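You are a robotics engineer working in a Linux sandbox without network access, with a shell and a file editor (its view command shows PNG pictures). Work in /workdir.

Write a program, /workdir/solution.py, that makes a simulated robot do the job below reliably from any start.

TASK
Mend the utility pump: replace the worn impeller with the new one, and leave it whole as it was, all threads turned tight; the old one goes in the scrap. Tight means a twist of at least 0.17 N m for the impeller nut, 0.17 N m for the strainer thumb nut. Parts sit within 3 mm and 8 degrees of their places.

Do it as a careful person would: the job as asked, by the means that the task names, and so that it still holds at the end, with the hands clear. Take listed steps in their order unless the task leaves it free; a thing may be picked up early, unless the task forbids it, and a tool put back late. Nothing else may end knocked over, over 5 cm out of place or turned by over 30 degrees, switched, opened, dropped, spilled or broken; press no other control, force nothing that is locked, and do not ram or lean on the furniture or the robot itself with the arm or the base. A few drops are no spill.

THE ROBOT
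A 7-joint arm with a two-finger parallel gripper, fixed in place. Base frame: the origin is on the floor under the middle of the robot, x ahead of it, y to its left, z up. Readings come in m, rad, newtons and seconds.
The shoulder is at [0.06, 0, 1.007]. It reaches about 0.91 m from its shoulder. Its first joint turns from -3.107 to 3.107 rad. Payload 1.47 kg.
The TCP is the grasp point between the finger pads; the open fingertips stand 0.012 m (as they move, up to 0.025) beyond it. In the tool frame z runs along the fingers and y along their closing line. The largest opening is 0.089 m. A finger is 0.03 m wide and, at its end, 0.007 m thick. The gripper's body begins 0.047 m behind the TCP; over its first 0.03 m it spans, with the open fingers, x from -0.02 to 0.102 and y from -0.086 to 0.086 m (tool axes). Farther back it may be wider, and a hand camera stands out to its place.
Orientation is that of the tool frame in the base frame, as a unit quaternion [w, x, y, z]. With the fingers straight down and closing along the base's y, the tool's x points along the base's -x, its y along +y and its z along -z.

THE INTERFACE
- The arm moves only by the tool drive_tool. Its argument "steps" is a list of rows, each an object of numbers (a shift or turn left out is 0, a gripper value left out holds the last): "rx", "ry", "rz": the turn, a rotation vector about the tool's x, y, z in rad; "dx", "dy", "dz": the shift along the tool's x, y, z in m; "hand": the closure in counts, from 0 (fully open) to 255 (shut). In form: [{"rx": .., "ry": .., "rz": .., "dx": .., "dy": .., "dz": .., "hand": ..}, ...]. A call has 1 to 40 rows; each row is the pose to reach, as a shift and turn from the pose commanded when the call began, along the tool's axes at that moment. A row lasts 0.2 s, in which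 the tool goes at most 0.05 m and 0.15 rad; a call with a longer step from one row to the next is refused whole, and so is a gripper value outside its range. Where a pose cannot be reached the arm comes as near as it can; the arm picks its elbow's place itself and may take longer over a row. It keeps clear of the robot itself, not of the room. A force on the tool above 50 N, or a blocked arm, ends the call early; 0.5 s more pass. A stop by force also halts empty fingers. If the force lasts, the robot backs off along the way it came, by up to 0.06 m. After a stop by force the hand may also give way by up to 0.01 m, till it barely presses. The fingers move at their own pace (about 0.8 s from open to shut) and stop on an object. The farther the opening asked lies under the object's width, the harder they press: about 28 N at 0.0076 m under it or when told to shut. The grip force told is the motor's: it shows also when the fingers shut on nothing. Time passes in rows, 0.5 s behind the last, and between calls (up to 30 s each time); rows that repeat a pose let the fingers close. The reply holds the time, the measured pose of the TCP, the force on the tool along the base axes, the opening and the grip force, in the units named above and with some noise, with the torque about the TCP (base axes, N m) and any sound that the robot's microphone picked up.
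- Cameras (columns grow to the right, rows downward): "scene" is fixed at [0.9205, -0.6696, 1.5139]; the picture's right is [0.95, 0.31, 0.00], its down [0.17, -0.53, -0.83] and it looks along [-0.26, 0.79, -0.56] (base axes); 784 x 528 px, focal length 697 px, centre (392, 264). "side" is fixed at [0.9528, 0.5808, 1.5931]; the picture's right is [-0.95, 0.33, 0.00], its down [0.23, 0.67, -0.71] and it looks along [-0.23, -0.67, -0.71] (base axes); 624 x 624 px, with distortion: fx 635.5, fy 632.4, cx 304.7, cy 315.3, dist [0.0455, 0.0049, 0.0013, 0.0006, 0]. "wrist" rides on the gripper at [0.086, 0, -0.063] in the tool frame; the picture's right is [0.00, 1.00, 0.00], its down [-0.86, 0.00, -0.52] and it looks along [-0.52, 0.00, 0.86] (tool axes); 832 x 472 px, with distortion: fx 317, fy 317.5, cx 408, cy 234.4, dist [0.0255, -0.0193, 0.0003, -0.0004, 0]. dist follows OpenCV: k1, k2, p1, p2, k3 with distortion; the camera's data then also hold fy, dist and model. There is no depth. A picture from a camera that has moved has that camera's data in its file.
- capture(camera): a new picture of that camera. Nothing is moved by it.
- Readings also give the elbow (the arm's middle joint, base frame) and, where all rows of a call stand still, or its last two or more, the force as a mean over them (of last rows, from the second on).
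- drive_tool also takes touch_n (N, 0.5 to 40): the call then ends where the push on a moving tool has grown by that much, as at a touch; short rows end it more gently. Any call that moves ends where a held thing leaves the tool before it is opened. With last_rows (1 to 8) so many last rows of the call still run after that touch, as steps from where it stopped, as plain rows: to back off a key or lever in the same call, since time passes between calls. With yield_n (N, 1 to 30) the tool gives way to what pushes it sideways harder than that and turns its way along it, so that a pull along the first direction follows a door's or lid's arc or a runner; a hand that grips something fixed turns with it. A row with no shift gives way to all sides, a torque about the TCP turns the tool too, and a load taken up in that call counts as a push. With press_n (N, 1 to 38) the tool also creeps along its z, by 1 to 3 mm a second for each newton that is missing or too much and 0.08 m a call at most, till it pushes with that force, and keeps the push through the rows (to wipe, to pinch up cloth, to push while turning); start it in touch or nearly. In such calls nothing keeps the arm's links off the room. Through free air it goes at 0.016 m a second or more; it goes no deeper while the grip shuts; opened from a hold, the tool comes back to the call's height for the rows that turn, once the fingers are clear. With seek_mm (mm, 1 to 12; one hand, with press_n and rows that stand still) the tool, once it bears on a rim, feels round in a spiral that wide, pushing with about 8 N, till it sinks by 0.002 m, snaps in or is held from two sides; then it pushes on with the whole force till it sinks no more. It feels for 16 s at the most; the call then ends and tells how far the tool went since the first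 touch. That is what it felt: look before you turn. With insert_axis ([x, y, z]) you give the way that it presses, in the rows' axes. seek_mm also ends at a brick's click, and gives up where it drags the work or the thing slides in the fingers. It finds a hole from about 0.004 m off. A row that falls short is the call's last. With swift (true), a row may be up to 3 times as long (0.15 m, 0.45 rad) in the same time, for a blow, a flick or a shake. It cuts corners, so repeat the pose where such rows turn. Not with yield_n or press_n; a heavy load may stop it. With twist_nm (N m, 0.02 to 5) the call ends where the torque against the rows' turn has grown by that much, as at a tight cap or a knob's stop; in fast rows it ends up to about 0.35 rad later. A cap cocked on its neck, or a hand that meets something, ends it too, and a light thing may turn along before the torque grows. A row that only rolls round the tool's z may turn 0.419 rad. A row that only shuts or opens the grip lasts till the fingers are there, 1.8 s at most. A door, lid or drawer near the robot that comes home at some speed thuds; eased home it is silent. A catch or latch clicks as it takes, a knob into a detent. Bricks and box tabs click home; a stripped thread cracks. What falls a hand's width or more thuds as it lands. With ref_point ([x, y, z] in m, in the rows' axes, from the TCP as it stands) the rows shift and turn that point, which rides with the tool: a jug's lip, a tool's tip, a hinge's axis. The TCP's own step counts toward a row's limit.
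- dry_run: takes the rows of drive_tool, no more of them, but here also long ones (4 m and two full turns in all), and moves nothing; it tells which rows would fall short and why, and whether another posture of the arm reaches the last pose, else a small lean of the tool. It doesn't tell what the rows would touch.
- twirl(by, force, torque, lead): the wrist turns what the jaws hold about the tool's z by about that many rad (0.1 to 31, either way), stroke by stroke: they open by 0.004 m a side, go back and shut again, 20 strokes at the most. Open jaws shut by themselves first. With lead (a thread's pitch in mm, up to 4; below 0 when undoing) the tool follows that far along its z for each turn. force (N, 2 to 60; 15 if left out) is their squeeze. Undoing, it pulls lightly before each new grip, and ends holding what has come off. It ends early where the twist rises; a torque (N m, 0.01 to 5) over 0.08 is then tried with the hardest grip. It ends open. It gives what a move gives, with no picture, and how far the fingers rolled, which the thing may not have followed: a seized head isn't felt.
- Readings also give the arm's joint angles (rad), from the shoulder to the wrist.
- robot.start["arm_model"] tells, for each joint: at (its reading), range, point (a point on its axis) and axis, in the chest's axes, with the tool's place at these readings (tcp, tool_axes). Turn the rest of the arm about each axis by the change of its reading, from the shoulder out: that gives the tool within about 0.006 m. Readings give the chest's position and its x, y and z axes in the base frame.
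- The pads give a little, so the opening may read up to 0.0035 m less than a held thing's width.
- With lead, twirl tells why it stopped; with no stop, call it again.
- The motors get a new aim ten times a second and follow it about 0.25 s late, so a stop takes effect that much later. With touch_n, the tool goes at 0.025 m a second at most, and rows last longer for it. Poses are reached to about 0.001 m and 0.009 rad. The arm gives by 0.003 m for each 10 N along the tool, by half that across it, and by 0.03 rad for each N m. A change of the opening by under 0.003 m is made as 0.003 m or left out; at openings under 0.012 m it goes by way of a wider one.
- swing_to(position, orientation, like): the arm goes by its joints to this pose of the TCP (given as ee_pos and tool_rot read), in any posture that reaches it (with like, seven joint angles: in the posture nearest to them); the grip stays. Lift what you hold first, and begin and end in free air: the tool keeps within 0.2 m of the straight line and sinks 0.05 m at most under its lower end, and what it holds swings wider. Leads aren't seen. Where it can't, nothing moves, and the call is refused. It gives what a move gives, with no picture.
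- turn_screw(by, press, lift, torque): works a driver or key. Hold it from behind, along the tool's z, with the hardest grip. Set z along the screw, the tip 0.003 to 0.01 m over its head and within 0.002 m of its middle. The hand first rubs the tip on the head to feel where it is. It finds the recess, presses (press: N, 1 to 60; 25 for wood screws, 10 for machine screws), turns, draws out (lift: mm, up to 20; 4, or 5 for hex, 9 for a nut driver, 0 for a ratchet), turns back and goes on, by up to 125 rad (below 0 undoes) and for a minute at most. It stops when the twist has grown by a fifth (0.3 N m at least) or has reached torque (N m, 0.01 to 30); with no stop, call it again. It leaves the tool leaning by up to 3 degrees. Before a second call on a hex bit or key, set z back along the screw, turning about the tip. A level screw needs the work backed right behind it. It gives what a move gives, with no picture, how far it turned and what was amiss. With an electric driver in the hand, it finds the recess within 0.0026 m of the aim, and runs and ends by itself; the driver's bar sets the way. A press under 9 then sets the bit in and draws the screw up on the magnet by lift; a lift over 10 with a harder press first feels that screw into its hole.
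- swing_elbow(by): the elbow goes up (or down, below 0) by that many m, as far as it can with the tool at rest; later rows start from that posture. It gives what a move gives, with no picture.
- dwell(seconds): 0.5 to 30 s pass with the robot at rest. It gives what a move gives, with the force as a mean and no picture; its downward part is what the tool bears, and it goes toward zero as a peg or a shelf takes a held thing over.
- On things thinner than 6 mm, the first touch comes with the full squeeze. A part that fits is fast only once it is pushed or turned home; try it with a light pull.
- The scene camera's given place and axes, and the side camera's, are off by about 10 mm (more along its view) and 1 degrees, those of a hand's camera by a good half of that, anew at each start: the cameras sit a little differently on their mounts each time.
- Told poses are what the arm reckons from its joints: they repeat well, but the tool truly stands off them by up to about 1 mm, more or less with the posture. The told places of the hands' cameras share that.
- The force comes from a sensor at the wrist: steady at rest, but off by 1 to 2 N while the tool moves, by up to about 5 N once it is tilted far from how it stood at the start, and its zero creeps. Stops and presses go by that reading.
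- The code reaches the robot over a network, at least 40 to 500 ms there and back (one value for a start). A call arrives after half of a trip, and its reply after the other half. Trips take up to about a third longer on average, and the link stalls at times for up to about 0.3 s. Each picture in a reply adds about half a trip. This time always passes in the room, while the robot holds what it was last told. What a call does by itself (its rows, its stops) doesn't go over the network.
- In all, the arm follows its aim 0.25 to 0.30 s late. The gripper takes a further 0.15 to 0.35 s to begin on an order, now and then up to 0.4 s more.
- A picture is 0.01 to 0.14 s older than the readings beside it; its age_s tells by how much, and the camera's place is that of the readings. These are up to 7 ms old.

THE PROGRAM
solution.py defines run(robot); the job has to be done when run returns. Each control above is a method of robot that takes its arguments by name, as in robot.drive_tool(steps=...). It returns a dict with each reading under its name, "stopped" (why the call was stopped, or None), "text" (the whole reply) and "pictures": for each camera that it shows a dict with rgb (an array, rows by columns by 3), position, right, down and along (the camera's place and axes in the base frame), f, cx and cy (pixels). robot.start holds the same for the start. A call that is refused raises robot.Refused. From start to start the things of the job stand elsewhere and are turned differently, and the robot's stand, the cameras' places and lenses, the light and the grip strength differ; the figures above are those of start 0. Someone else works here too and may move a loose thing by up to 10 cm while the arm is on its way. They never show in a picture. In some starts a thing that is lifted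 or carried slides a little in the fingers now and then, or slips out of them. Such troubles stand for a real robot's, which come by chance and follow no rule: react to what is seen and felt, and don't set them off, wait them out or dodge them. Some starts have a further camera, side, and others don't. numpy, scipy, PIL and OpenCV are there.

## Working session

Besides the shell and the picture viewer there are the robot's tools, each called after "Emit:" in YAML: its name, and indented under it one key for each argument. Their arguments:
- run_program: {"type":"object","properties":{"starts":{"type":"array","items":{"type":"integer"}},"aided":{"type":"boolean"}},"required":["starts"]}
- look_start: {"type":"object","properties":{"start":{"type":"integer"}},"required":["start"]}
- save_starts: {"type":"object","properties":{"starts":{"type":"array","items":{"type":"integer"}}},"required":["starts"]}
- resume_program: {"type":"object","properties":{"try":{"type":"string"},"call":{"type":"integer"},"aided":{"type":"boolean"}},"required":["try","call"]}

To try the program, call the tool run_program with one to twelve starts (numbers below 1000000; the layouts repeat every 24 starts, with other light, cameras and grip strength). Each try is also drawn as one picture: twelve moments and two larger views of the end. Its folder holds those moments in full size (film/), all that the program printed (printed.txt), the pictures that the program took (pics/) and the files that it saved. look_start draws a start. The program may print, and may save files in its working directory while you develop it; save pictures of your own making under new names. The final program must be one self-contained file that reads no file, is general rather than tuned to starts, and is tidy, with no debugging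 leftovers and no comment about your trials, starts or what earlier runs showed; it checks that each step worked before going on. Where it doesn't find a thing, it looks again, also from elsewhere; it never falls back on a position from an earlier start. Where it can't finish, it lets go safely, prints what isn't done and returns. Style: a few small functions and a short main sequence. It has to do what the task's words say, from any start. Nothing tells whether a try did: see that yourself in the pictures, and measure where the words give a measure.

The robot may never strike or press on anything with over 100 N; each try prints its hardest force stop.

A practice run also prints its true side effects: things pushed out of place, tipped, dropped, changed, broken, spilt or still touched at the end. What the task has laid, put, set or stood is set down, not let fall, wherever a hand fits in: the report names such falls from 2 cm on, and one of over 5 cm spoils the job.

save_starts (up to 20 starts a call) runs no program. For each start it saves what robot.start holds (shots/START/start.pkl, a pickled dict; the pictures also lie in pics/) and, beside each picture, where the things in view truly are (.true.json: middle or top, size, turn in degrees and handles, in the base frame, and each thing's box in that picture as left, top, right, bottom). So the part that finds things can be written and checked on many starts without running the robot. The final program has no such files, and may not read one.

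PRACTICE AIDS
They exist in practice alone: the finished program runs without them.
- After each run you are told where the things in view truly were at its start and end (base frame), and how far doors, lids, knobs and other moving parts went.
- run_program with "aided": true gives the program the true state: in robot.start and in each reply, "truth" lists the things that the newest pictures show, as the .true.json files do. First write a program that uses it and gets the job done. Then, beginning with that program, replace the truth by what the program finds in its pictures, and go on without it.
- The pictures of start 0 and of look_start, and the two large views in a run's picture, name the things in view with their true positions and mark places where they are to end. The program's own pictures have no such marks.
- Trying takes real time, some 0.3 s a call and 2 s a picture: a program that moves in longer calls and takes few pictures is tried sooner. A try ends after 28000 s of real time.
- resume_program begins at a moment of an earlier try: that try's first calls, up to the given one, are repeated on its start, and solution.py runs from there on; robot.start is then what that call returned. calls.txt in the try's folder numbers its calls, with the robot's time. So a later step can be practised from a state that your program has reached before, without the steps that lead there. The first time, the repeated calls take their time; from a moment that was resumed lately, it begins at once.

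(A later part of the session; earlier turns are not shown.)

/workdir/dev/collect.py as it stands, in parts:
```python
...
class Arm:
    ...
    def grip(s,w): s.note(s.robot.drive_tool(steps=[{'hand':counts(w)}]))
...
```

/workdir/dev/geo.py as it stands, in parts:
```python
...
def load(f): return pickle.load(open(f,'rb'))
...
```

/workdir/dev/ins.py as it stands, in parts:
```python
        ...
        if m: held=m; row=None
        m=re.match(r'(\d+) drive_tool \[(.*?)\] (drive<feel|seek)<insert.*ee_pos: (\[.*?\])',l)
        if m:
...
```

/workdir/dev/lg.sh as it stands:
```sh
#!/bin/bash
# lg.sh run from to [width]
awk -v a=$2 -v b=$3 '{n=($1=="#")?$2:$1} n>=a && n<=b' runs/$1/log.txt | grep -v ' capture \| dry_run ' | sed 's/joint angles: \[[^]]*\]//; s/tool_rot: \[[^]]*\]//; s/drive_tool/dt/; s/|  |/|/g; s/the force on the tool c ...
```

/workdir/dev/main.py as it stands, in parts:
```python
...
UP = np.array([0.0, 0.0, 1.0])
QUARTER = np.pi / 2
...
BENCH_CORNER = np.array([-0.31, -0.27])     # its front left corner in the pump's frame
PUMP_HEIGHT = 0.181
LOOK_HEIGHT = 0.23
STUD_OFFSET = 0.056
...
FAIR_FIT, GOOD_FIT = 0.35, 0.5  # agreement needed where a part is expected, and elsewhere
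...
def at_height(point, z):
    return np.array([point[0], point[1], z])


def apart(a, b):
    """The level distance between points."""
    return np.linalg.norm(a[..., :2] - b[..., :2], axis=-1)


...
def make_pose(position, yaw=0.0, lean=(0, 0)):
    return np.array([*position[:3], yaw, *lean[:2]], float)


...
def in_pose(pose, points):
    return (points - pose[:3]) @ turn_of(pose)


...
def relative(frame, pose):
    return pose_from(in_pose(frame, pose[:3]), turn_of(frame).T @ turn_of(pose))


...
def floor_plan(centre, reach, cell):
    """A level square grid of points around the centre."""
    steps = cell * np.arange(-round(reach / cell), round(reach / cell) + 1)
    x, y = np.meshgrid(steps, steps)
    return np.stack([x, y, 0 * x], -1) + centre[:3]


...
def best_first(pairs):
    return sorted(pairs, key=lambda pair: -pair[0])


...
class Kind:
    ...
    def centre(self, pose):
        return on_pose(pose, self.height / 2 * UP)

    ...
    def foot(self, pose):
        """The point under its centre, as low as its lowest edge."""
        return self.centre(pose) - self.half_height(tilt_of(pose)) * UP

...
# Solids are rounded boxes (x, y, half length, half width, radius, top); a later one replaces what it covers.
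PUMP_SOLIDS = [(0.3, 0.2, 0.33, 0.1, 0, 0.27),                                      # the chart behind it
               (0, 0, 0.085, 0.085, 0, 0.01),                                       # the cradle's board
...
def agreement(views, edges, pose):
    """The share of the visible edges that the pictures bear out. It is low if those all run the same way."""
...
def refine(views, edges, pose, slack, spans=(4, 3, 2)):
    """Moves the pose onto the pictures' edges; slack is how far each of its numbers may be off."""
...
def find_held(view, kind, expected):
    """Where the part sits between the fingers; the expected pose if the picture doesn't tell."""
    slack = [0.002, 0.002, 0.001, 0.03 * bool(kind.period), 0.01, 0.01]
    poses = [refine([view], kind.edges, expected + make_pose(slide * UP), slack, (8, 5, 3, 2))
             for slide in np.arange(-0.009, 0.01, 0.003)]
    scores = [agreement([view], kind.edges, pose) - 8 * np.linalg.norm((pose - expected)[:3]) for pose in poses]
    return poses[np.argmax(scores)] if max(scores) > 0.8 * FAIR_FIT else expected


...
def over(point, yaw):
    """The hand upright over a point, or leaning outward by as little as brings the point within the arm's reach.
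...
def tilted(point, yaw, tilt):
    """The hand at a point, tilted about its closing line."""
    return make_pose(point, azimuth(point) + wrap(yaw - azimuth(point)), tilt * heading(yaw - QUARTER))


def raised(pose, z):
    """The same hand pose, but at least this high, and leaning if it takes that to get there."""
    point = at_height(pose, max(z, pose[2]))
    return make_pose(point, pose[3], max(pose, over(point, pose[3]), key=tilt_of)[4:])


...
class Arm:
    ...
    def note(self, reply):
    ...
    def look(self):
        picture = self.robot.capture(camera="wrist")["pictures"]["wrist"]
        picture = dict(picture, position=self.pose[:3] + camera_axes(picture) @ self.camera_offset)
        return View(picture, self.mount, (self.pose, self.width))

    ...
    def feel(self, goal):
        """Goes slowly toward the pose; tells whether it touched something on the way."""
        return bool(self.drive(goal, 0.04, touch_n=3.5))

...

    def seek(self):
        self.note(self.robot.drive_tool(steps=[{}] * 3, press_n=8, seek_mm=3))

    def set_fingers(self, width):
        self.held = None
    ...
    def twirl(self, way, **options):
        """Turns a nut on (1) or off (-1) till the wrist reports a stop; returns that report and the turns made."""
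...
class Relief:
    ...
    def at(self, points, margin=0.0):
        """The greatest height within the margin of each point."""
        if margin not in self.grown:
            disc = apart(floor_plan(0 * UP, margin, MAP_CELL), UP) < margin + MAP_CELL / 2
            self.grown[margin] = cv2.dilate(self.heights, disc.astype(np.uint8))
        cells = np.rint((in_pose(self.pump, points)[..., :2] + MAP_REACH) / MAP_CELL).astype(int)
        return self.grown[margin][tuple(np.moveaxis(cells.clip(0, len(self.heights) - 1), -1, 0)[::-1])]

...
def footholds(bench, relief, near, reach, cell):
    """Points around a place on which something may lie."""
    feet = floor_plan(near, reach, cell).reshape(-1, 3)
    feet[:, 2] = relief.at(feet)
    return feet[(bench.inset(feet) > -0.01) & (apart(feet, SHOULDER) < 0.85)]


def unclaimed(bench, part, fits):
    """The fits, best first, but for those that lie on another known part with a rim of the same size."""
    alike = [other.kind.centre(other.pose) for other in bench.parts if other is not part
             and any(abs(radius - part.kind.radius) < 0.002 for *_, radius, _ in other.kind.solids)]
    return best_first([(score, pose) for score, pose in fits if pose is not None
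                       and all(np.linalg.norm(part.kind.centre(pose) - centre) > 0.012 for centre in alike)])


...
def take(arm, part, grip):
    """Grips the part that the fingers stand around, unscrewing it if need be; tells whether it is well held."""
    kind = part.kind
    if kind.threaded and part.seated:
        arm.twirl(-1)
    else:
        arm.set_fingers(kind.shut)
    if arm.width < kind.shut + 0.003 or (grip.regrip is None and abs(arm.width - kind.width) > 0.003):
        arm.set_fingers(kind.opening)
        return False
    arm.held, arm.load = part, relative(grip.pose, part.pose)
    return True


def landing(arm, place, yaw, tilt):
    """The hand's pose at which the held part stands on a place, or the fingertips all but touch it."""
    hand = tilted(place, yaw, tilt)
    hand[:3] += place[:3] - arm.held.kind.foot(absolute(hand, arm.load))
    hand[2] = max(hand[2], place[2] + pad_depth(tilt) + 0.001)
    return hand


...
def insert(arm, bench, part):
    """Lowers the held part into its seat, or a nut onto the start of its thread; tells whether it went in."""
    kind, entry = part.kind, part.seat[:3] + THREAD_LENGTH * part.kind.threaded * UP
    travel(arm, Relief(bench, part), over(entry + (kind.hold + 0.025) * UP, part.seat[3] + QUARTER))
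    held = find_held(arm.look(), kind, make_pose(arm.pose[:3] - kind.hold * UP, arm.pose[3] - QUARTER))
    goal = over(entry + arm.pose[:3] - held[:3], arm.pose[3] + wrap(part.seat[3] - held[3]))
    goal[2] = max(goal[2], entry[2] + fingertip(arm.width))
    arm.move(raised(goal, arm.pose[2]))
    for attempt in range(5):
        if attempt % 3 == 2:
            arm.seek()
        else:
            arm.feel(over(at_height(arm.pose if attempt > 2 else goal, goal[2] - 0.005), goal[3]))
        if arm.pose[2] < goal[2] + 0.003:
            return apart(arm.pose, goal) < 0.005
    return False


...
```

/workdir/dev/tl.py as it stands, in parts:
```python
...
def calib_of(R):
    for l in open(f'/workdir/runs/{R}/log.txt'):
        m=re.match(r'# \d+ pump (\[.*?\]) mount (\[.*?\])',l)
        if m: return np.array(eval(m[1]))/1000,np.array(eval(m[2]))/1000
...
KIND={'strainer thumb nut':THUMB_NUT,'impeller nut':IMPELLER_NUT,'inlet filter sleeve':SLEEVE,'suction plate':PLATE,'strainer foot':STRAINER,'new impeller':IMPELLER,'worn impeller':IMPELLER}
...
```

```bash
cd /workdir; grep "^# " runs/017_start46/log.txt | awk '$2>=188' | cut -c1-260; grep "^# " runs/017_start46/log.txt | grep -i "worn" | cut -c1-200
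```

```text
# 188 held [-1.7, -1.0, -0.7, 0.0, -2.7, 31.2] agr 0.78 true-est [0.9, 0.9, 1.4] tilt 1
# 193 tighten FALSE impeller nut
# 196 confirm NONE at [523.7, 353.4, 879.7] y-45 t0@-90 :: 0.43 [528.4, 357.1, 879.7] y-45 t0@-90 / 0.45 [526.8, 356.1, 893.7] y-45 t180@-90 true-est [0.3, -0.4, -18.7] tilt 4
# 206 inspect impeller nut 0.33 at [614.6, 228.5, 753.7] -> [618.9, 224.2, 753.7] y-45 t0@-90 :: 0.33 [618.9, 224.2, 753.7] y-45 t0@-90 / 0.51 [614.7, 222.1, 741.1] y-45 t5@-5 true-est [-2.9, -2.2, -13.7] tilt 0
# 213 inspect impeller nut 0.32 at [523.7, 353.4, 879.7] -> [546.0, 339.0, 878.4] y-45 t91@-269 :: 0.32 [546.0, 339.0, 878.4] y-45 t91@-269 / 0.52 [523.0, 353.2, 867.3] y-45 t4@-12 true-est [-21.9, 7.0, -10.3] tilt 4
# 237 inspect impeller nut 0.35 at [561.1, 207.1, 753.7] -> [570.4, 210.5, 753.7] y-45 t0@-90 :: 0.35 [570.4, 210.5, 753.7] y-45 t0@-90 / 0.54 [561.6, 212.2, 742.4] y-45 t13@-35 true-est [-6.4, 0.5, -13.7] tilt 0
# 246 inspect impeller nut 0.49 at [726.0, 177.3, 769.7] -> [727.9, 177.0, 776.8] y-45 t180@-90 :: 0.40 [728.4, 176.3, 783.7] y-45 t180@-90 / 0.72 [725.9, 177.9, 760.0] y-45 t9@-24 true-est [0.1, 0.0, -12.8] tilt 0
# 268 inspect impeller nut 0.28 at [299.0, 443.9, 786.7] -> [280.1, 414.3, 781.0] y-45 t92@-221 :: 0.23 [288.6, 421.5, 797.4] y-45 t87@-218 / 0.33 [280.1, 414.3, 781.0] y-45 t92@-221 true-est [12.2, 13.1, -17.8] tilt 0
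# 275 inspect impeller nut 0.30 at [278.1, 423.2, 786.7] -> [271.7, 416.3, 784.7] y-45 t180@-90 :: 0.30 [271.7, 416.3, 784.7] y-45 t180@-90 / 0.31 [306.6, 440.3, 781.0] y-45 t91@-220 true-est [15.3, 15.7, -14.7] tilt 0
# 283 inspect impeller nut 0.32 at [506.2, 448.4, 748.1] -> [533.9, 467.6, 760.4] y-45 t93@-136 :: 0.32 [533.9, 467.6, 760.4] y-45 t93@-136 / 0.31 [523.7, 456.4, 745.5] y-45 t0@-90 true-est [-96.8, 22.2, -8.1] tilt 0
# 289 inspect impeller nut 0.30 at [489.6, 390.2, 868.3] -> [472.6, 416.2, 790.4] y-45 t91@-47 :: 0.30 [472.6, 416.2, 790.4] y-45 t91@-47 / 0.23 [501.7, 385.5, 862.6] y-45 t84@-56 true-est [-45.4, 73.9, -38.3] tilt 0
# 297 inspect impeller nut 0.30 at [560.5, 86.6, 761.9] -> [562.4, 89.8, 760.8] y-45 t180@-90 :: 0.21 [571.7, 89.6, 772.4] y-45 t83@-172 / 0.35 [562.4, 89.8, 760.8] y-45 t180@-90 true-est [-2.4, 3.2, -2.8] tilt 0
# 304 inspect impeller nut 0.26 at [647.5, 402.8, 1009.7] -> [645.4, 373.0, 750.4] y-45 t92@-204 :: 0.26 [645.4, 373.0, 750.4] y-45 t92@-204 / 0.26 [674.7, 426.0, 999.9] y-45 t94@-113 true-est [-23.0, -153.8, -3.1] tilt 0
# 310 inspect impeller nut 0.24 at [585.1, 445.0, 1009.7] -> [565.5, 427.6, 750.4] y-45 t93@41 :: 0.24 [565.5, 427.6, 750.4] y-45 t93@41 / 0.26 [568.4, 424.6, 1027.2] y-45 t142@-191 true-est [-138.7, 52.8, 2.0] tilt 0
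# 311 choose impeller nut cost 2.34 crowd 0.09 [719.1, 168.2, 789.2] y45 t60@-135 regrip -26
# 315 confirm NONE at [727.9, 177.0, 776.8] y-45 t180@-90 :: 0.63 [726.6, 176.2, 776.8] y-45 t180@-90 / 0.84 [726.5, 176.0, 762.8] y-45 t0@-90 true-est [0.1, 0.0, -12.8] tilt 0
# 315 reach_for FALSE impeller nut
# 318 confirm NONE at [727.9, 177.0, 776.8] y-45 t180@-90 :: 0.46 [727.6, 178.0, 776.8] y-45 t180@-90 / 0.54 [728.1, 178.6, 762.8] y-45 t0@-90 true-est [0.1, 0.0, -12.8] tilt 0
# 329 inspect impeller nut 0.39 at [727.9, 177.0, 762.8] -> [728.2, 177.7, 777.1] y-45 t180@-90 :: 0.35 [728.5, 177.4, 783.7] y-45 t180@-90 / 0.58 [727.1, 179.1, 759.1] y-45 t8@-59 true-est [-0.2, -0.7, -13.1] tilt 0
# 338 inspect impeller nut 0.30 at [623.6, 217.1, 753.7] -> [619.1, 222.9, 753.7] y-45 t0@-90 :: 0.30 [619.1, 222.9, 753.7] y-45 t0@-90 / 0.53 [614.4, 222.8, 741.3] y-45 t8@-44 true-est [-3.1, -0.9, -13.7] tilt 0
# 348 inspect impeller nut 0.29 at [569.6, 210.7, 753.7] -> [569.7, 212.1, 753.7] y-45 t0@-90 :: 0.29 [569.7, 212.1, 753.7] y-45 t0@-90 / 0.56 [562.2, 212.0, 740.9] y-45 t7@-30 true-est [-5.7, -1.1, -13.7] tilt 0
# 369 inspect impeller nut 0.33 at [519.2, 346.2, 868.1] -> [509.9, 322.1, 871.4] y-45 t180@-90 :: 0.33 [509.9, 322.1, 871.4] y-45 t180@-90 / 0.46 [524.8, 354.5, 866.3] y-45 t9@-118 true-est [1.1, -0.1, 2.6] tilt 98
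# 389 inspect impeller nut 0.26 at [527.7, 360.4, 879.7] -> [544.4, 387.3, 868.1] y-45 t89@-123 :: 0.26 [544.4, 387.3, 868.1] y-45 t89@-123 / 0.50 [523.5, 352.1, 866.7] y-45 t3@78 true-est [-16.6, -28.5, -0.2] tilt 4
# 396 inspect impeller nut 0.26 at [726.3, 108.6, 743.4] -> [721.4, 98.8, 754.4] y-45 t87@45 :: 0.26 [721.4, 98.8, 754.4] y-45 t87@45 / 0.29 [730.5, 101.0, 747.6] y-45 t24@77 true-est [1.7, 73.2, 2.3] tilt 0
# 405 inspect impeller nut 0.28 at [580.5, 307.3, 779.7] -> [589.2, 300.9, 790.4] y-45 t87@-222 :: 0.28 [589.2, 300.9, 790.4] y-45 t87@-222 / 0.29 [583.9, 294.1, 800.3] y-45 t90@-224 true-est [32.0, -83.6, -43.8] tilt 0
# 413 inspect impeller nut 0.29 at [500.7, 371.7, 867.7] -> [526.8, 356.8, 874.3] y-45 t36@-136 :: 0.25 [509.8, 374.1, 878.4] y-45 t92@-115 / 0.51 [525.1, 352.8, 866.9] y-45 t8@-179 true-est [0.1, -0.9, -12.0] tilt 4
# 419 inspect impeller nut 0.32 at [560.7, 86.9, 761.9] -> [562.7, 90.5, 759.0] y-45 t180@-90 :: 0.24 [571.3, 89.6, 772.4] y-45 t86@-177 / 0.37 [562.7, 90.5, 759.0] y-45 t180@-90 true-est [-2.7, 2.5, -1.0] tilt 0
# 426 inspect impeller nut 0.28 at [299.8, 442.6, 786.8] -> [306.0, 439.8, 780.8] y-45 t91@-222 :: 0.28 [308.0, 442.9, 781.4] y-45 t89@-223 / 0.33 [306.0, 439.8, 780.8] y-45 t91@-222 true-est [-13.8, -12.4, -17.7] tilt 0
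# 434 inspect impeller nut 0.26 at [588.0, 443.0, 1009.7] -> [565.7, 420.6, 1028.9] y-45 t180@-90 :: 0.19 [567.0, 437.6, 750.4] y-45 t90@28 / 0.31 [565.7, 420.6, 1028.9] y-45 t180@-90 true-est [-41.7, -67.6, -153.9] tilt 4
# 137 choose worn impeller cost 0.00 crowd 7.17 [523.7, 353.4, 895.2] y45 t0@-90 regrip None
# 145 choose worn impeller cost 0.07 crowd 0.00 [727.8, 176.7, 785.2] y180 t0@-90 regrip None
```

```bash
cd /workdir; grep "^# " runs/017_start28/log.txt | awk '$2>=140 && $2<=245' | cut -c1-260; dev/lg.sh 017_start28 138 156 230
```

```text
# 146 confirm NONE at [738.4, 163.8, 744.2] y-75 t0@-90 :: 0.18 [744.5, 160.9, 744.2] y-69 t0@-90 / 0.00 None true-est [26.6, -23.8, -5.2] tilt 0
# 156 inspect worn impeller 0.16 at [738.4, 163.8, 744.2] -> [759.3, 176.3, 744.2] y-94 t0@-90 :: 0.16 [759.3, 176.3, 744.2] y-94 t0@-90 / 0.18 [770.1, 181.1, 762.6] y-50 t45@-142 true-est [5.7, -36.3, -5.2] tilt 0
# 192 inspect worn impeller 0.54 at [697.5, 266.6, 740.2] -> [697.2, 267.0, 740.2] y-47 t0@-90 :: 0.54 [697.2, 267.0, 740.2] y-47 t0@-90 / 0.56 [697.2, 267.2, 742.0] y-47 t1@-85 true-est [-0.2, -1.0, -0.2] tilt 0
# 193 choose worn impeller cost 1.04 crowd 6.75 [698.0, 267.7, 785.7] y-137 t26@-137 regrip -26
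# 198 confirm ok at [697.2, 267.0, 740.2] y-47 t0@-90 :: 0.52 [696.7, 265.5, 740.2] y-48 t0@-90 / 0.00 None true-est [0.3, 0.5, -0.2] tilt 0
# 200 confirm ok at [696.7, 265.5, 740.2] y-48 t0@-90 :: 0.47 [696.4, 265.0, 740.2] y-48 t0@-90 / 0.00 None true-est [0.6, 1.0, -0.2] tilt 0
# 205 choose worn impeller cost 0.01 crowd 0.00 [317.4, 252.1, 785.7] y30 t26@30 regrip None
# 216 confirm ok at [318.3, 252.6, 740.2] y120 t0@-270 :: 0.69 [318.2, 253.3, 740.2] y120 t0@-90 / 0.00 None true-est [-0.2, -0.3, -0.2] tilt 0
# 217 choose worn impeller cost 0.00 crowd 0.00 [318.2, 253.3, 781.7] y210 t0@-90 regrip None
# 220 confirm ok at [318.2, 253.3, 740.2] y120 t0@-90 :: 0.64 [317.5, 252.6, 740.2] y120 t0@-90 / 0.00 None true-est [0.5, 0.4, -0.2] tilt 0
# 222 confirm ok at [317.5, 252.6, 740.2] y120 t0@-90 :: 0.55 [317.4, 252.6, 740.2] y120 t0@-90 / 0.00 None true-est [0.6, 0.4, -0.2] tilt 0
# 229 choose worn impeller cost 0.07 crowd 0.00 [766.3, 140.8, 785.7] y180 t0@-90 regrip None
# 236 confirm ok at [766.3, 140.8, 744.2] y90 t0@-90 :: 0.71 [767.5, 141.0, 744.2] y90 t0@-90 / 0.00 None true-est [-0.5, -0.0, -0.2] tilt 0
# 242 confirm ok at [551.4, 102.9, 740.2] y-36 t0@-90 :: 0.68 [551.3, 103.1, 740.2] y-36 t0@-90 / 0.00 None true-est [-0.3, -0.1, -0.2] tilt 0
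# 243 choose new impeller cost 0.00 crowd 0.00 [551.3, 103.1, 781.7] y54 t0@-90 regrip None
138 dt [worn impeller] move<rise<travel<reach_for  :: t: 798.5 | [0.5193, 0.2783, 0.9784] | force: [0.4, -0.1, 0.6] |  width: 0.0373 | force: 0.1 | 
139 dt [worn impeller] move<travel<reach_for  :: t: 799.5 | [0.5595, 0.3179, 0.9775] | force: [0.6, 0.3, 0.7] |  width: 0.0373 | force: 0.1 | 
140 dt [worn impeller] feel<reach_for  :: t: 803.4 | [0.5594, 0.3187, 0.8954] | force: [-0.1, 0.2, 0.5] |  width: 0.0373 | force: 0.0 | 
141 dt [worn impeller] set_fingers<take  :: t: 804.8 | [0.5593, 0.3186, 0.896] | force: [0.3, 0.0, 0.7] |  width: 0.0205 | force: 27.7 | 
142 dt [worn impeller] move<rise<search<locate_tray  :: t: 806.7 | [0.559, 0.3185, 1.0004] | force: [-0.1, 0.3, 0.0] |  width: 0.0205 | force: 28.2 | 
143 dt [worn impeller] move<search<locate_tray<set_down  :: t: 808.5 | [0.7384, 0.1638, 1.001] | force: [0.1, 0.6, 0.8] |  width: 0.0 | force: 20.6 | heard: thud | stopped in row 7: the held thing left the tool
144 dt [worn impeller] set_fingers  :: t: 810.0 | [0.7384, 0.1641, 1.0008] | force: [0.4, 0.3, 0.3] |  width: 0.0381 | force: 0.2 | 
145 dt [worn impeller] move<travel<look_at<locate  :: t: 811.7 | [0.7389, 0.1637, 0.9739] | force: [0.0, 0.4, 0.0] |  width: 0.0381 | force: 0.1 | 
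# 146 confirm NONE at [738.4, 163.8, 744.2] y-75 t0@-90 :: 0.18 [744.5, 160.9, 744.2] y-69 t0@-90 / 0.00 None true-est [26.6, -23.8, -5.2] tilt 0
147 dt [worn impeller] set_fingers<hunt<locate  :: t: 814.4 | [0.7389, 0.1634, 0.9728] | force: [0.6, 0.3, 0.4] |  width: 0.0872 | force: 0.1 | 
148 dt [worn impeller] move<rise<travel<look_at  :: t: 815.4 | [0.7388, 0.1637, 0.9946] | force: [0.7, 0.3, 0.3] |  width: 0.0872 | force: 0.1 | 
149 dt [worn impeller] move<travel<look_at<suspects  :: t: 817.7 | [0.7384, 0.1632, 0.9965] | force: [0.3, 0.5, 0.5] |  width: 0.0872 | force: 0.1 | 
151 dt [worn impeller] move<travel<look_at<inspect  :: t: 821.2 | [0.7385, 0.1639, 0.9957] | force: [0.2, 0.5, 0.6] |  width: 0.0872 | force: 0.0 | 
153 dt [worn impeller] move<travel<look_at<inspect  :: t: 824.2 | [0.7385, 0.1642, 0.9973] | force: [0.3, 0.2, 0.5] |  width: 0.0872 | force: 0.0 | 
155 dt [worn impeller] move<travel<look_at<inspect  :: t: 827.1 | [0.7381, 0.1628, 0.9974] | force: [0.6, 0.3, 0.3] |  width: 0.0872 | force: 0.1 | 
# 156 inspect worn impeller 0.16 at [738.4, 163.8, 744.2] -> [759.3, 176.3, 744.2] y-94 t0@-90 :: 0.16 [759.3, 176.3, 744.2] y-94 t0@-90 / 0.18 [770.1, 181.1, 762.6] y-50 t45@-142 true-est [5.7, -36.3, -5.2] tilt 0
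```

```bash
cd /workdir; for r in runs/013_* runs/017_*; do grep "left the tool" $r/log.txt | sed "s#^#$(basename $r) #" | sed 's/tool_rot.*grip_width/w/; s/grip_force.*joint angles: \[[^]]*\]//; s/drive_tool//' | cut -c1-220; done
```

```text
013_start27 111  [impeller nut] drive<move<set_down<park<handle  :: t: 735.5 | ee_pos: [0.4179, 0.3844, 0.9674] | w: 0.0 |  | heard: thud, thud | stopped in row 12: the held thing left the tool; the commanded pose is now
013_start28 169  [impeller nut] drive<move<rise<lift<handle  :: t: 838.9 | ee_pos: [0.2195, 0.3624, 0.9152] | w: 0.0 |  | heard: thud | stopped in row 8: the held thing left the tool; the commanded pose is now the measur
013_start29 280  [right thumb nut] drive<move<insert<fit<handle  :: t: 1194.3 | ee_pos: [0.5962, 0.2724, 0.9673] | w: 0.0017 |  | heard: thud | stopped in row 5: the held thing left the tool; the commanded pose is now th
013_start34 254  [right thumb nut] drive<move<rise<lift<handle  :: t: 1085.6 | ee_pos: [0.3118, 0.3114, 0.8854] | w: 0.002 |  | stopped in row 6: the held thing left the tool; the commanded pose is now the measured one
013_start38 42  [left thumb nut] drive<move<set_down<park<handle  :: t: 245.9 | ee_pos: [0.3411, 0.2337, 0.9682] | w: 0.0 |  | heard: thud | stopped in row 20: the held thing left the tool; the commanded pose is now the 
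013_start38 55  [left thumb nut] drive<move<rise<lift<handle  :: t: 260.7 | ee_pos: [0.3491, 0.2481, 0.8437] | w: 0.0016 |  | stopped in row 5: the held thing left the tool; the commanded pose is now the measured one
013_start38 118  [strainer foot] drive<move<set_down<park<handle  :: t: 535.9 | ee_pos: [0.3088, 0.5135, 0.9997] | w: 0.0 |  | heard: thud | stopped in row 6: the held thing left the tool; the commanded pose is now the m
013_start38 172  [impeller nut] drive<move<rise<lift<handle  :: t: 811.0 | ee_pos: [0.4887, 0.3894, 0.9684] | w: 0.0 |  | stopped in row 3: the held thing left the tool; the commanded pose is now the measured one
013_start38 195  [worn impeller] drive<move<rise<lift<handle  :: t: 887.3 | ee_pos: [0.4892, 0.3892, 0.984] | w: 0.0 |  | stopped in row 5: the held thing left the tool; the commanded pose is now the measured one
013_start41 110  [impeller nut] drive<move<set_down<park<handle  :: t: 762.6 | ee_pos: [0.4057, -0.0537, 0.9661] | w: 0.0 |  | heard: thud | stopped in row 18: the held thing left the tool; the commanded pose is now the 
017_start28 143  [worn impeller] drive<move<search<locate_tray<set_down  :: t: 808.5 | ee_pos: [0.7384, 0.1638, 1.001] | w: 0.0 |  | heard: thud | stopped in row 7: the held thing left the tool; the commanded pose is now
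017_start32 225  [suction plate] drive<move<rise<travel<insert  :: t: 1090.8 | ee_pos: [0.3391, 0.5545, 0.8583] | w: 0.0187 |  | stopped in row 5: the held thing left the tool; the commanded pose is now the measured one
017_start32 239  [suction plate] drive<move<travel<insert<fit  :: t: 1110.1 | ee_pos: [0.3433, 0.5449, 0.9778] | w: 0.0187 |  | heard: thud | stopped in row 1: the held thing left the tool; the commanded pose is now the 
017_start34 111  [filter sleeve] drive<move<travel<set_down<park  :: t: 558.3 | ee_pos: [0.661, 0.14, 0.9779] | w: 0.0508 |  | heard: thud | stopped in row 9: the held thing left the tool; the commanded pose is now the m
017_start35 86  [strainer foot] drive<move<rise<travel<set_down  :: t: 530.1 | ee_pos: [0.4877, 0.3896, 0.9913] | w: 0.0 |  | stopped in row 3: the held thing left the tool; the commanded pose is now the measured one
017_start36 82  [strainer foot] drive<move<rise<travel<set_down  :: t: 528.6 | ee_pos: [0.558, 0.2471, 0.9901] | w: 0.0 |  | stopped in row 3: the held thing left the tool; the commanded pose is now the measured one
017_start42 206  [suction plate] drive<move<rise<travel<insert  :: t: 1112.8 | ee_pos: [-0.0526, 0.5884, 0.8617] | w: 0.0183 |  | stopped in row 5: the held thing left the tool; the commanded pose is now the measured one
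```

```bash
cd /workdir/dev; python - <<'EOF'
s=open('main.py').read()
def rep(a,b):
    global s
    assert s.count(a)==1,(s.count(a),a)
    s=s.replace(a,b)
rep('''    """Where the part sits between the fingers; the expected pose if the picture doesn't tell."""
    slack = [0.002, 0.002, 0.001, 0.03 * bool(kind.period), 0.01, 0.01]
    poses = [refine([view], kind.edges, expected + make_pose(slide * UP), slack, (8, 5, 3, 2))
             for slide in np.arange(-0.009, 0.01, 0.003)]
    scores = [agreement([view], kind.edges, pose) - 8 * np.linalg.norm((pose - expected)[:3]) for pose in poses]
    return poses[np.argmax(scores)] if max(scores) > 0.8 * FAIR_FIT else expected
''','''    """Where the part sits between the fingers. One picture hardly tells its height, so the expected one stands
    unless the part has clearly slid."""
    def fitted(start, rise):
        slack = [0.002, 0.002, rise, 0.03 * bool(kind.period), 0.005, 0.005]
        pose = refine([view], kind.edges, start, slack, (8, 5, 3, 2))
        return agreement([view], kind.edges, pose) - 8 * np.linalg.norm((pose - expected)[:3]), pose

    slides = [expected + make_pose(slide * UP) for slide in np.arange(-0.009, 0.01, 0.003)]
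    score, pose = best_first(fitted(start, 0.001) for start in slides)[0]
    if abs(pose[2] - expected[2]) < 0.002:
        score, pose = fitted(make_pose(at_height(pose, expected[2]), pose[3]), 0)
    return pose if score > 0.8 * FAIR_FIT else expected
''')
rep('''    def seek(self):
        self.note(self.robot.drive_tool(steps=[{}] * 3, press_n=8, seek_mm=3))
''','''    def seek(self):
        """Feels round with the held part for its seat; tells whether it has found one."""
        return "it sank" in (self.note(self.robot.drive_tool(steps=[{}] * 3, press_n=8, seek_mm=3))["stopped"] or "")
''')
rep('''    """Points around a place on which something may lie."""
    feet = floor_plan(near, reach, cell).reshape(-1, 3)
    feet[:, 2] = relief.at(feet)
''','''    """Points around a place on which something may lie. Nothing stays on the chart, but it may lie at its foot."""
    feet = floor_plan(near, reach, cell).reshape(-1, 3)
    heights = relief.at(feet)
    feet[:, 2] = np.where(heights < bench.pump[2] + CHART_HEIGHT - 0.01, heights, bench.pump[2])
''')
rep('PUMP_HEIGHT = 0.181\n','PUMP_HEIGHT, CHART_HEIGHT = 0.181, 0.27\n')
rep('''PUMP_SOLIDS = [(0.3, 0.2, 0.33, 0.1, 0, 0.27),                                      # the chart behind it''',
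    '''PUMP_SOLIDS = [(0.3, 0.2, 0.33, 0.1, 0, CHART_HEIGHT),                              # the chart behind it''')
rep('''    alike = [other.kind.centre(other.pose) for other in bench.parts if other is not part
             and any(abs(radius - part.kind.radius) < 0.002 for *_, radius, _ in other.kind.solids)]
    return best_first([(score, pose) for score, pose in fits if pose is not None
                       and all(np.linalg.norm(part.kind.centre(pose) - centre) > 0.012 for centre in alike)])
''','''    def claims(other, pose):
        alike = any(abs(radius - part.kind.radius) < 0.002 for *_, radius, _ in other.kind.solids)
        gap = np.linalg.norm(part.kind.centre(pose) - other.kind.centre(other.pose))
        return other is not part and alike and gap < other.kind.height / 2 + 0.005

    return best_first((score, pose) for score, pose in fits
                      if pose is not None and not any(claims(other, pose) for other in bench.parts))
''')
rep('''    kind = part.kind
    if kind.threaded and part.seated:
        arm.twirl(-1)''','''    kind, load = part.kind, relative(arm.pose, part.pose)
    if kind.threaded and part.seated:
        arm.twirl(-1)''')
rep('arm.held, arm.load = part, relative(grip.pose, part.pose)','arm.held, arm.load = part, load')
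rep('''    hand = tilted(place, yaw, tilt)
''','''    hand = raised(tilted(place, yaw, tilt), place[2] + arm.held.kind.hold)
''')
rep('''    held = find_held(arm.look(), kind, make_pose(arm.pose[:3] - kind.hold * UP, arm.pose[3] - QUARTER))
''','''    held = find_held(arm.look(), kind, make_pose(arm.pose[:3] + arm.load[2] * UP, arm.pose[3] - QUARTER))
''')
rep('''    for attempt in range(5):
        if attempt % 3 == 2:
            arm.seek()
        else:
            arm.feel(over(at_height(arm.pose if attempt > 2 else goal, goal[2] - 0.005), goal[3]))
        if arm.pose[2] < goal[2] + 0.003:
            return apart(arm.pose, goal) < 0.005
    return False
''','''    arm.feel(over(goal[:3] - 0.005 * UP, goal[3]))
    leeway = 0.0012 if kind.threaded else 0.003
    if arm.pose[2] > goal[2] + leeway and arm.seek():
        leeway = 0.003
    for _ in range(2):
        if arm.pose[2] > goal[2] + leeway:
            arm.feel(over(at_height(arm.pose, goal[2] - 0.005), goal[3]))
    return arm.pose[2] < goal[2] + leeway and apart(arm.pose, goal) < 0.005
''')
open('main.py','w').write(s)
EOF
python t_held.py | head -40; grep -n "def find_held" -A16 main.py
```

```text
start27 194 impeller nut [-0.7  0.4] [-0.7  0.4] [-0.7  0.4] [0.1 0.2] pump [ 201.5 -163.   133.1] dz 0.0
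start27 278 strainer thu [-1.1  1.1] [-1.1  1.1] [-1.1  1.1] [-0.2  0.9] pump [ 201.5 -163.   133.1] dz 0.0
start27 302 strainer thu [0.9 0. ] [ 1. -0.] [0.7 0.1] [0.7 0. ] pump [ 200.8 -163.9  133.1] dz 0.0
start28 272 impeller nut [-0.6  0.7] [-0.5  0.7] [-0.7  0.7] [-0.5  0.4] pump [ 234.9 -322.5  132.8] dz 0.0
start28 356 strainer thu [-0.4  0.7] [-0.3  0.7] [-0.4  0.7] [-0.   0.6] pump [ 234.9 -322.5  132.8] dz 0.0
start29 183 impeller nut [-0.4  1.1] [-0.4  1.1] [-0.4  1.1] [-0.5  0.5] pump [ 248.6 -238.7  132.9] dz 0.0
start29 290 strainer thu [0.  0.2] [0.1 0.2] [-0.1  0.1] [-1.3 -0.1] pump [ 248.  -239.4  132.9] dz 0.0
start29 314 strainer thu [-0.9 -0.6] [-0.9 -0.6] [-0.9 -0.5] [-0.7 -0.9] pump [ 249.  -238.3  132.9] dz 0.0
start32 203 impeller nut [-1.   0.5] [-0.9  0.5] [-1.1  0.5] [-1.4  0.6] pump [ 259.1 -318.3  133.2] dz 0.0
start32 324 strainer thu [ 0.3 -0.2] [ 0.5 -0.3] [ 0.2 -0.1] [ 0.1 -0.3] pump [ 258.5 -318.7  133.2] dz 0.0
start33 200 impeller nut [ 0.6 -0.3] [ 0.6 -0.4] [ 0.6 -0.3] [-0.7 -0.4] pump [ 271.5 -182.7  133.5] dz 0.0
start33 284 strainer thu [-0.  -0.1] [ 0.  -0.1] [-0.  -0.1] [-0.5 -0.2] pump [ 271.9 -182.   133.5] dz 0.0
start33 308 strainer thu [0.9 0.5] [1.1 0.3] [0.9 0.5] [-0.5  0.3] pump [ 271.9 -182.   133.5] dz 0.0
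start35 199 impeller nut [ 0.1 -1.1] [ 0.2 -1.1] [ 0.1 -1.1] [ 0.2 -0.5] pump [ 248.1 -297.9  132.7] dz 0.0
start35 294 strainer thu [-1.  -0.9] [-1. -1.] [-1.1 -0.9] [-0.6 -0.2] pump [ 248.8 -297.2  132.7] dz 0.0
start36 294 strainer thu [-0.8 -0.2] [-0.7 -0.2] [-0.9 -0.2] [-1.1 -0.4] pump [ 219.3 -376.5  133.2] dz 0.0
start38 216 impeller nut [-0.   0.3] [0.  0.3] [-0.2  0.4] [-1.1  0.8] pump [ 217.4 -336.9  132.6] dz 0.0
start38 300 strainer thu [-0.9  0.5] [-0.8  0.5] [-1.   0.6] [-0.7  1.1] pump [ 217.4 -336.9  132.6] dz 0.0
start41 182 impeller nut [0.5 0.2] [0.5 0.2] [0.5 0.2] [-0.1  0.3] pump [ 259.6 -279.1  132.9] dz 0.0
start41 267 strainer thu [-0.2 -0.1] [-0.2 -0.1] [-0.3 -0.1] [-1.4 -0.1] pump [ 260.1 -278.6  132.9] dz 0.0
start41 291 strainer thu [ 0.5 -0.1] [ 0.6 -0.1] [ 0.4 -0.1] [ 0.3 -0.1] pump [ 261.3 -277.6  132.9] dz 0.0
start42 184 impeller nut [ 0.1 -0.6] [ 0.1 -0.6] [ 0.  -0.7] [-0.5 -0.4] pump [ 232.7 -248.   133.6] dz 0.0
start42 282 strainer thu [-0.4 -1.3] [-0.3 -1.3] [-0.5 -1.3] [ 0.1 -1.3] pump [ 232.7 -248.   133.6] dz 0.0
start42 306 strainer thu [ 0.7 -1.3] [ 0.8 -1.3] [ 0.3 -1.4] [-1.1 -1.3] pump [ 230.6 -250.   133.6] dz 0.0
start46 188 impeller nut [0.5 0.2] [0.6 0.2] [0.4 0.2] [-0.5  0.4] pump [ 238.8 -241.   133.3] dz 0.0
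485:def find_held(view, kind, expected):
486-    """Where the part sits between the fingers. One picture hardly tells its height, so the expected one stands
487-    unless the part has clearly slid."""
488-    def fitted(start, rise):
489-        slack = [0.002, 0.002, rise, 0.03 * bool(kind.period), 0.005, 0.005]
490-        pose = refine([view], kind.edges, start, slack, (8, 5, 3, 2))
491-        return agreement([view], kind.edges, pose) - 8 * np.linalg.norm((pose - expected)[:3]), pose
492-
493-    slides = [expected + make_pose(slide * UP) for slide in np.arange(-0.009, 0.01, 0.003)]
494-    score, pose = best_first(fitted(start, 0.001) for start in slides)[0]
495-    if abs(pose[2] - expected[2]) < 0.002:
496-        score, pose = fitted(make_pose(at_height(pose, expected[2]), pose[3]), 0)
497-    return pose if score > 0.8 * FAIR_FIT else expected
498-
499-
500-def find_tray(view, near, reach):
501-    """The pose of the scrap tray, a rectangle that is red just inside its outline and not outside, or None."""
```

```bash
cd /workdir; ls shots/0 shots/0/pics 2>/dev/null; python - <<'EOF'
import json,glob,numpy as np
for s in range(24):
    T={}
    for f in glob.glob(f'shots/{s}/**/*.true.json',recursive=True):
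        d=json.load(open(f)); 
        for t in (d if isinstance(d,list) else d.get('things',d.get('truth',[]))): T[t['name']]=t
    if s==0: print(T.keys())
    st=T['strainer foot']; c=np.array(st['centre']); 
    az=np.arctan2(c[1],c[0]-.06); y=np.radians(st['yaw']); y=az-np.pi/2+((y-(az-np.pi/2)+np.pi/2)%np.pi-np.pi/2)
    R=np.array([[np.cos(y),np.sin(y)],[-np.sin(y),np.cos(y)]])
    out=[s]
    for n in ('pump leaflet','scrap tray'):
        if n in T:
            t=T[n]; out+= [n,(R@(np.array(t['centre'])-c)[:2]).round(3),t['size'],round((t['yaw']-np.degrees(y)+90)%180-90)]
    print(*out)
EOF
```

```text
shots/0:
pics
start.pkl

shots/0/pics:
000_scene.json
000_scene.png
000_scene.true.json
000_side.json
000_side.png
000_side.true.json
000_wrist.json
000_wrist.png
000_wrist.true.json
dict_keys(['new impeller', 'suction plate', 'strainer foot', 'strainer thumb nut', 'scrap'])
0
1
2
3
4
5
6
7
8
9
10
11
12
13 scrap tray [ 0.208 -0.027] [0.13, 0.12, 0.025] -72
14
15
16
17
18
19
20 scrap tray [0.173 0.007] [0.13, 0.12, 0.025] -63
21
22
23
```

View /workdir/start0/pics/000_side.png

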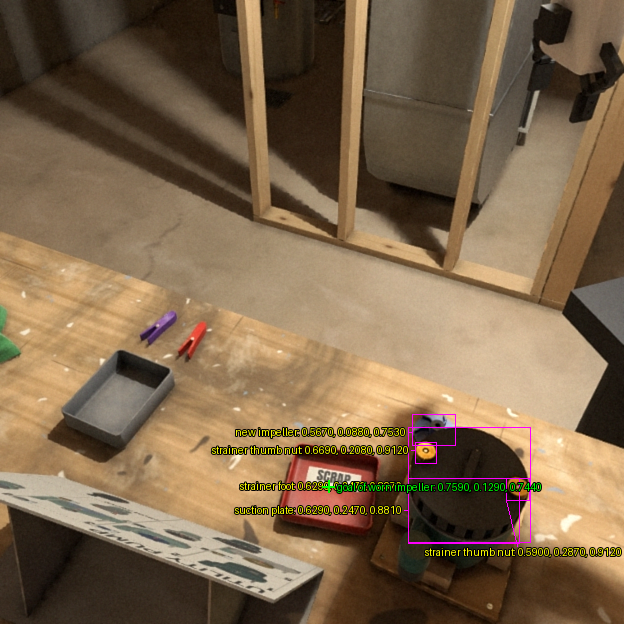

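```bash
cd /workdir/dev; python - <<'EOF'
from tl import *
seen=set()
for R in sorted(g.split('/')[-1] for g in glob.glob('/workdir/runs/01[37]_*')):
    s=int(R.split('start')[1])%24
    if s in seen: continue
    seen.add(s)
    pump,_=calib_of(R); M=load(f'/workdir/runs/{R}/meta.pkl'); T={}
    for e in M.values():
        for t in e['truth'] or []: T.setdefault(t['name'],t)
    out=[R]
    for n in ('pump leaflet',):
        if n in T:
            t=T[n]; out+=[in_pose(pump,np.array(t['centre'])).round(3),t['size'],round((t['yaw']-np.degrees(pump[3])+90)%180-90)]
    print(*out, [n for n in T if n not in KIND and n not in ('scrap','scrap tray','pump leaflet')])
EOF
```

```text
013_start24 [0.33 0.24 0.13] [0.42, 0.193, 0.265] 6 ['peg', 'peg tray']
013_start27 [0.16 0.2  0.13] [0.42, 0.193, 0.265] -5 ['peg', 'peg tray']
013_start28 [0.32 0.24 0.13] [0.42, 0.193, 0.265] -5 ['peg', 'peg tray']
013_start29 [0.24 0.25 0.13] [0.42, 0.193, 0.265] 10 ['peg', 'peg tray']
013_start30 [0.33 0.23 0.13] [0.42, 0.193, 0.265] 9 ['peg', 'peg tray', 'wall stud']
013_start31 [0.33 0.25 0.13] [0.42, 0.193, 0.265] 0 ['peg', 'peg tray']
013_start34 [0.17 0.26 0.13] [0.42, 0.193, 0.265] 15 ['peg', 'peg tray']
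013_start37 [0.2  0.26 0.13] [0.42, 0.193, 0.265] -11 ['peg', 'peg tray', 'wall stud']
013_start38 [0.34 0.21 0.13] [0.42, 0.193, 0.265] -6 ['peg', 'peg tray']
013_start39 [0.19 0.32 0.13] [0.42, 0.193, 0.265] 0 ['peg', 'peg tray']
013_start41 [0.28 0.26 0.13] [0.42, 0.193, 0.265] 5 ['peg', 'peg tray', 'wall stud']
013_start45 [0.19 0.25 0.13] [0.42, 0.193, 0.265] 13 ['peg', 'peg tray', 'wall stud']
017_start32 [0.32 0.26 0.13] [0.42, 0.193, 0.265] -14 ['peg', 'peg tray']
017_start33 [0.18 0.27 0.13] [0.42, 0.193, 0.265] -10 ['peg', 'peg tray']
017_start35 [0.3  0.25 0.13] [0.42, 0.193, 0.265] 10 ['peg', 'peg tray']
017_start36 [0.38 0.22 0.13] [0.42, 0.193, 0.265] 3 ['peg', 'peg tray', 'wall stud']
017_start42 [0.25 0.23 0.13] [0.42, 0.193, 0.265] -13 ['peg', 'peg tray']
017_start46 [0.24 0.24 0.13] [0.42, 0.193, 0.265] 11 ['peg', 'peg tray']
```

View /workdir/start0/pics/000_scene.png

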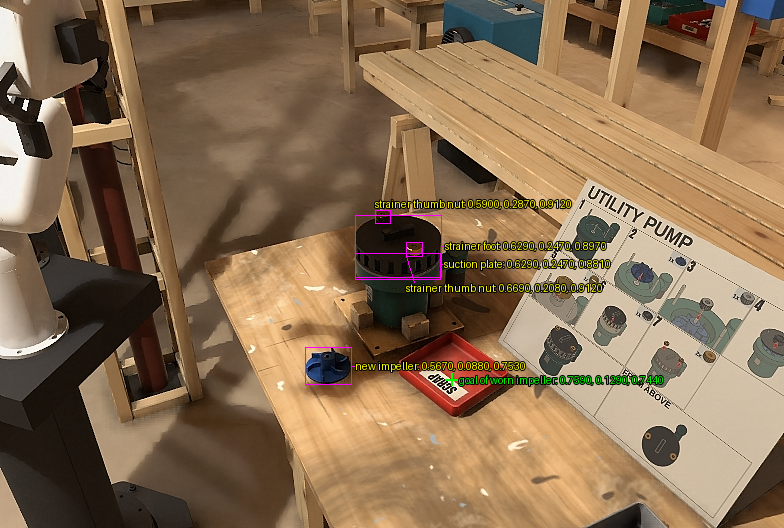

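```bash
cd /workdir; grep -n "impeller nut" runs/017_start27/log.txt | head -3 | cut -c1-100; dev/lg.sh 017_start27 118 145 200; head -3 runs/017_start27/calls.txt; sed -n 125,135p runs/017_start27/calls.txt; cat dev/exp1.py
```

```text
148:129 dry_run [impeller nut] can_reach<choose<reach_for<handle  :: every row is in reach
149:# 129 choose impeller nut cost 0.00 crowd 6.86 [559.1, 388.3, 905.9] y45 t0@-90 regrip None
150:130 drive_tool [impeller nut] set_fingers<reach_for<handle  :: t: 607.1 | ee_pos: [0.4258, 0.572
118 dt [suction plate] move<travel<reach_for  :: t: 588.6 | [0.5594, 0.3889, 0.9765] | force: [0.3, -0.4, -0.4] |  width: 0.0552 | force: 0.0 | 
119 dt [suction plate] feel<reach_for  :: t: 592.3 | [0.5588, 0.3882, 0.9007] | force: [0.1, -0.1, -0.2] |  width: 0.0552 | force: 0.1 | 
120 dt [suction plate] set_fingers<take  :: t: 593.5 | [0.5587, 0.3879, 0.9005] | force: [0.1, -0.4, -0.2] |  width: 0.0387 | force: 25.9 | 
# 121 choose suction plate cost 0.00 crowd 0.00 [425.7, 572.8, 769.9] y45 t0@-90 regrip None
122 dt [suction plate] move<rise<travel<set_down  :: t: 595.5 | [0.5585, 0.3886, 0.9774] | force: [0.9, 0.2, -0.9] |  width: 0.0387 | force: 26.3 | 
123 dt [suction plate] move<travel<set_down<park  :: t: 597.4 | [0.427, 0.5734, 0.9777] | force: [0.5, -0.1, -1.3] |  width: 0.0387 | force: 25.6 | 
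124 dt [suction plate] move<set_down<park  :: t: 599.0 | [0.4255, 0.5719, 0.8243] | force: [0.3, 0.1, -1.8] |  width: 0.0387 | force: 26.1 | 
125 dt [suction plate] feel<set_down<park  :: t: 602.2 | [0.4262, 0.573, 0.7707] | force: [0.6, -0.3, -0.3] |  width: 0.0387 | force: 25.8 | stopped in row 2: touch
126 dt [suction plate] set_fingers<set_down<park  :: t: 603.6 | [0.4262, 0.5731, 0.7706] | force: [0.3, -0.2, -0.7] |  width: 0.0552 | force: 0.0 | 
127 dt [suction plate] move<rise<set_down<park  :: t: 605.0 | [0.4256, 0.5728, 0.8395] | force: [0.2, 0.1, -0.5] |  width: 0.0552 | force: 0.0 | 
# 128 confirm ok at [425.7, 572.8, 739.9] y-45 t0@-90 :: 0.73 [426.1, 573.1, 739.9] y-46 t0@-90 / 0.00 None true-est [-0.1, 0.9, 0.1] tilt 0
# 129 choose impeller nut cost 0.00 crowd 6.86 [559.1, 388.3, 905.9] y45 t0@-90 regrip None
130 dt [impeller nut] set_fingers<reach_for  :: t: 607.1 | [0.4258, 0.5729, 0.8396] | force: [0.3, -0.2, -0.3] |  width: 0.0372 | force: 0.0 | 
131 dt [impeller nut] move<rise<travel<reach_for  :: t: 609.2 | [0.4256, 0.5738, 0.9769] | force: [0.0, 0.2, -0.3] |  width: 0.0372 | force: 0.1 | 
132 dt [impeller nut] move<travel<reach_for  :: t: 611.0 | [0.5592, 0.389, 0.9786] | force: [-0.1, 0.3, -0.4] |  width: 0.0372 | force: 0.1 | 
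133 dt [impeller nut] feel<reach_for  :: t: 614.6 | [0.5597, 0.3869, 0.9057] | force: [0.4, -0.3, -0.3] |  width: 0.0372 | force: 0.0 | 
134 twirl [impeller nut] twirl<take {'by': -31, 'lead': -1.0, 'force': 30} :: t: 689.7 | [0.5586, 0.3882, 0.9082] | force: [0.1, -0.2, -0.4] |  width: 0.0312 | force: 0.1 | fingers rolled: -15.551 | s
135 twirl [impeller nut] twirl<take {'by': -31, 'lead': -1.0, 'force': 30} :: t: 764.8 | [0.5592, 0.3885, 0.9102] | force: [0.2, -0.1, -0.4] |  width: 0.0312 | force: 0.0 | fingers rolled: -15.708 | s
136 twirl [impeller nut] twirl<take {'by': -31, 'lead': -1.0, 'force': 30} :: t: 809.4 | [0.5595, 0.3893, 0.9164] | force: [0.5, -0.5, -0.8] |  width: 0.0205 | force: 26.2 | fingers rolled: -9.425 | s
# 137 choose impeller nut cost 0.00 crowd 0.00 [519.3, 348.9, 895.9] y45 t0@-90 regrip None
138 dt [impeller nut] move<rise<travel<set_down  :: t: 810.4 | [0.5596, 0.3891, 0.9311] | force: [0.8, -0.1, -1.0] |  width: 0.0205 | force: 25.7 | 
139 dt [impeller nut] move<travel<set_down<park  :: t: 815.0 | [0.5246, 0.3538, 0.9331] | force: [0.5, 0.0, -0.5] |  width: 0.0205 | force: 26.1 | 
140 dt [impeller nut] move<travel<set_down<park  :: t: 816.2 | [0.5188, 0.3487, 0.9309] | force: [0.8, -0.3, -0.2] |  width: 0.0205 | force: 25.9 | 
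141 dt [impeller nut] feel<set_down<park  :: t: 818.7 | [0.5196, 0.349, 0.8952] | force: [0.7, -0.1, 0.1] |  width: 0.0205 | force: 26.2 | stopped in row 2: touch
142 dt [impeller nut] set_fingers<set_down<park  :: t: 820.1 | [0.5196, 0.349, 0.8951] | force: [0.7, -0.1, -0.3] |  width: 0.0372 | force: 0.0 | 
143 dt [impeller nut] move<rise<set_down<park  :: t: 821.5 | [0.5192, 0.3495, 0.9659] | force: [-0.1, -0.4, -0.4] |  width: 0.0372 | force: 0.0 | 
# 144 confirm ok at [519.3, 348.9, 869.9] y-45 t0@-90 :: 0.76 [520.1, 349.4, 869.9] y-45 t0@-90 / 0.69 [511.6, 342.9, 880.6] y-45 t64@39 true-est [-0.1, 0.6, 0.1] tilt 0
# 145 choose worn impeller cost 0.00 crowd 7.17 [559.1, 388.3, 895.4] y45 t0@-90 regrip None
1 0.1 s capture
2 0.4 s capture
3 4.3 s swing_to
125 602.2 s drive_tool
126 603.6 s drive_tool
127 605.0 s drive_tool
128 605.1 s capture
129 605.9 s dry_run
130 607.1 s drive_tool
131 609.2 s drive_tool
132 611.0 s drive_tool
133 614.6 s drive_tool
134 689.7 s twirl
135 764.8 s twirl
def run(robot):
    arm, pump = resumed(robot, '013_start24')
    arm.rise(1.07)
    bench = survey(arm, pump); part = bench.parts[0]; part.pose = make_pose((0.329, 0.335, pump[2])); part.spot = None
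    locate(arm, bench, part)
    tip_over(arm, bench, part); tip_over(arm, bench, part)
    handle(arm, bench, fit, part)
```

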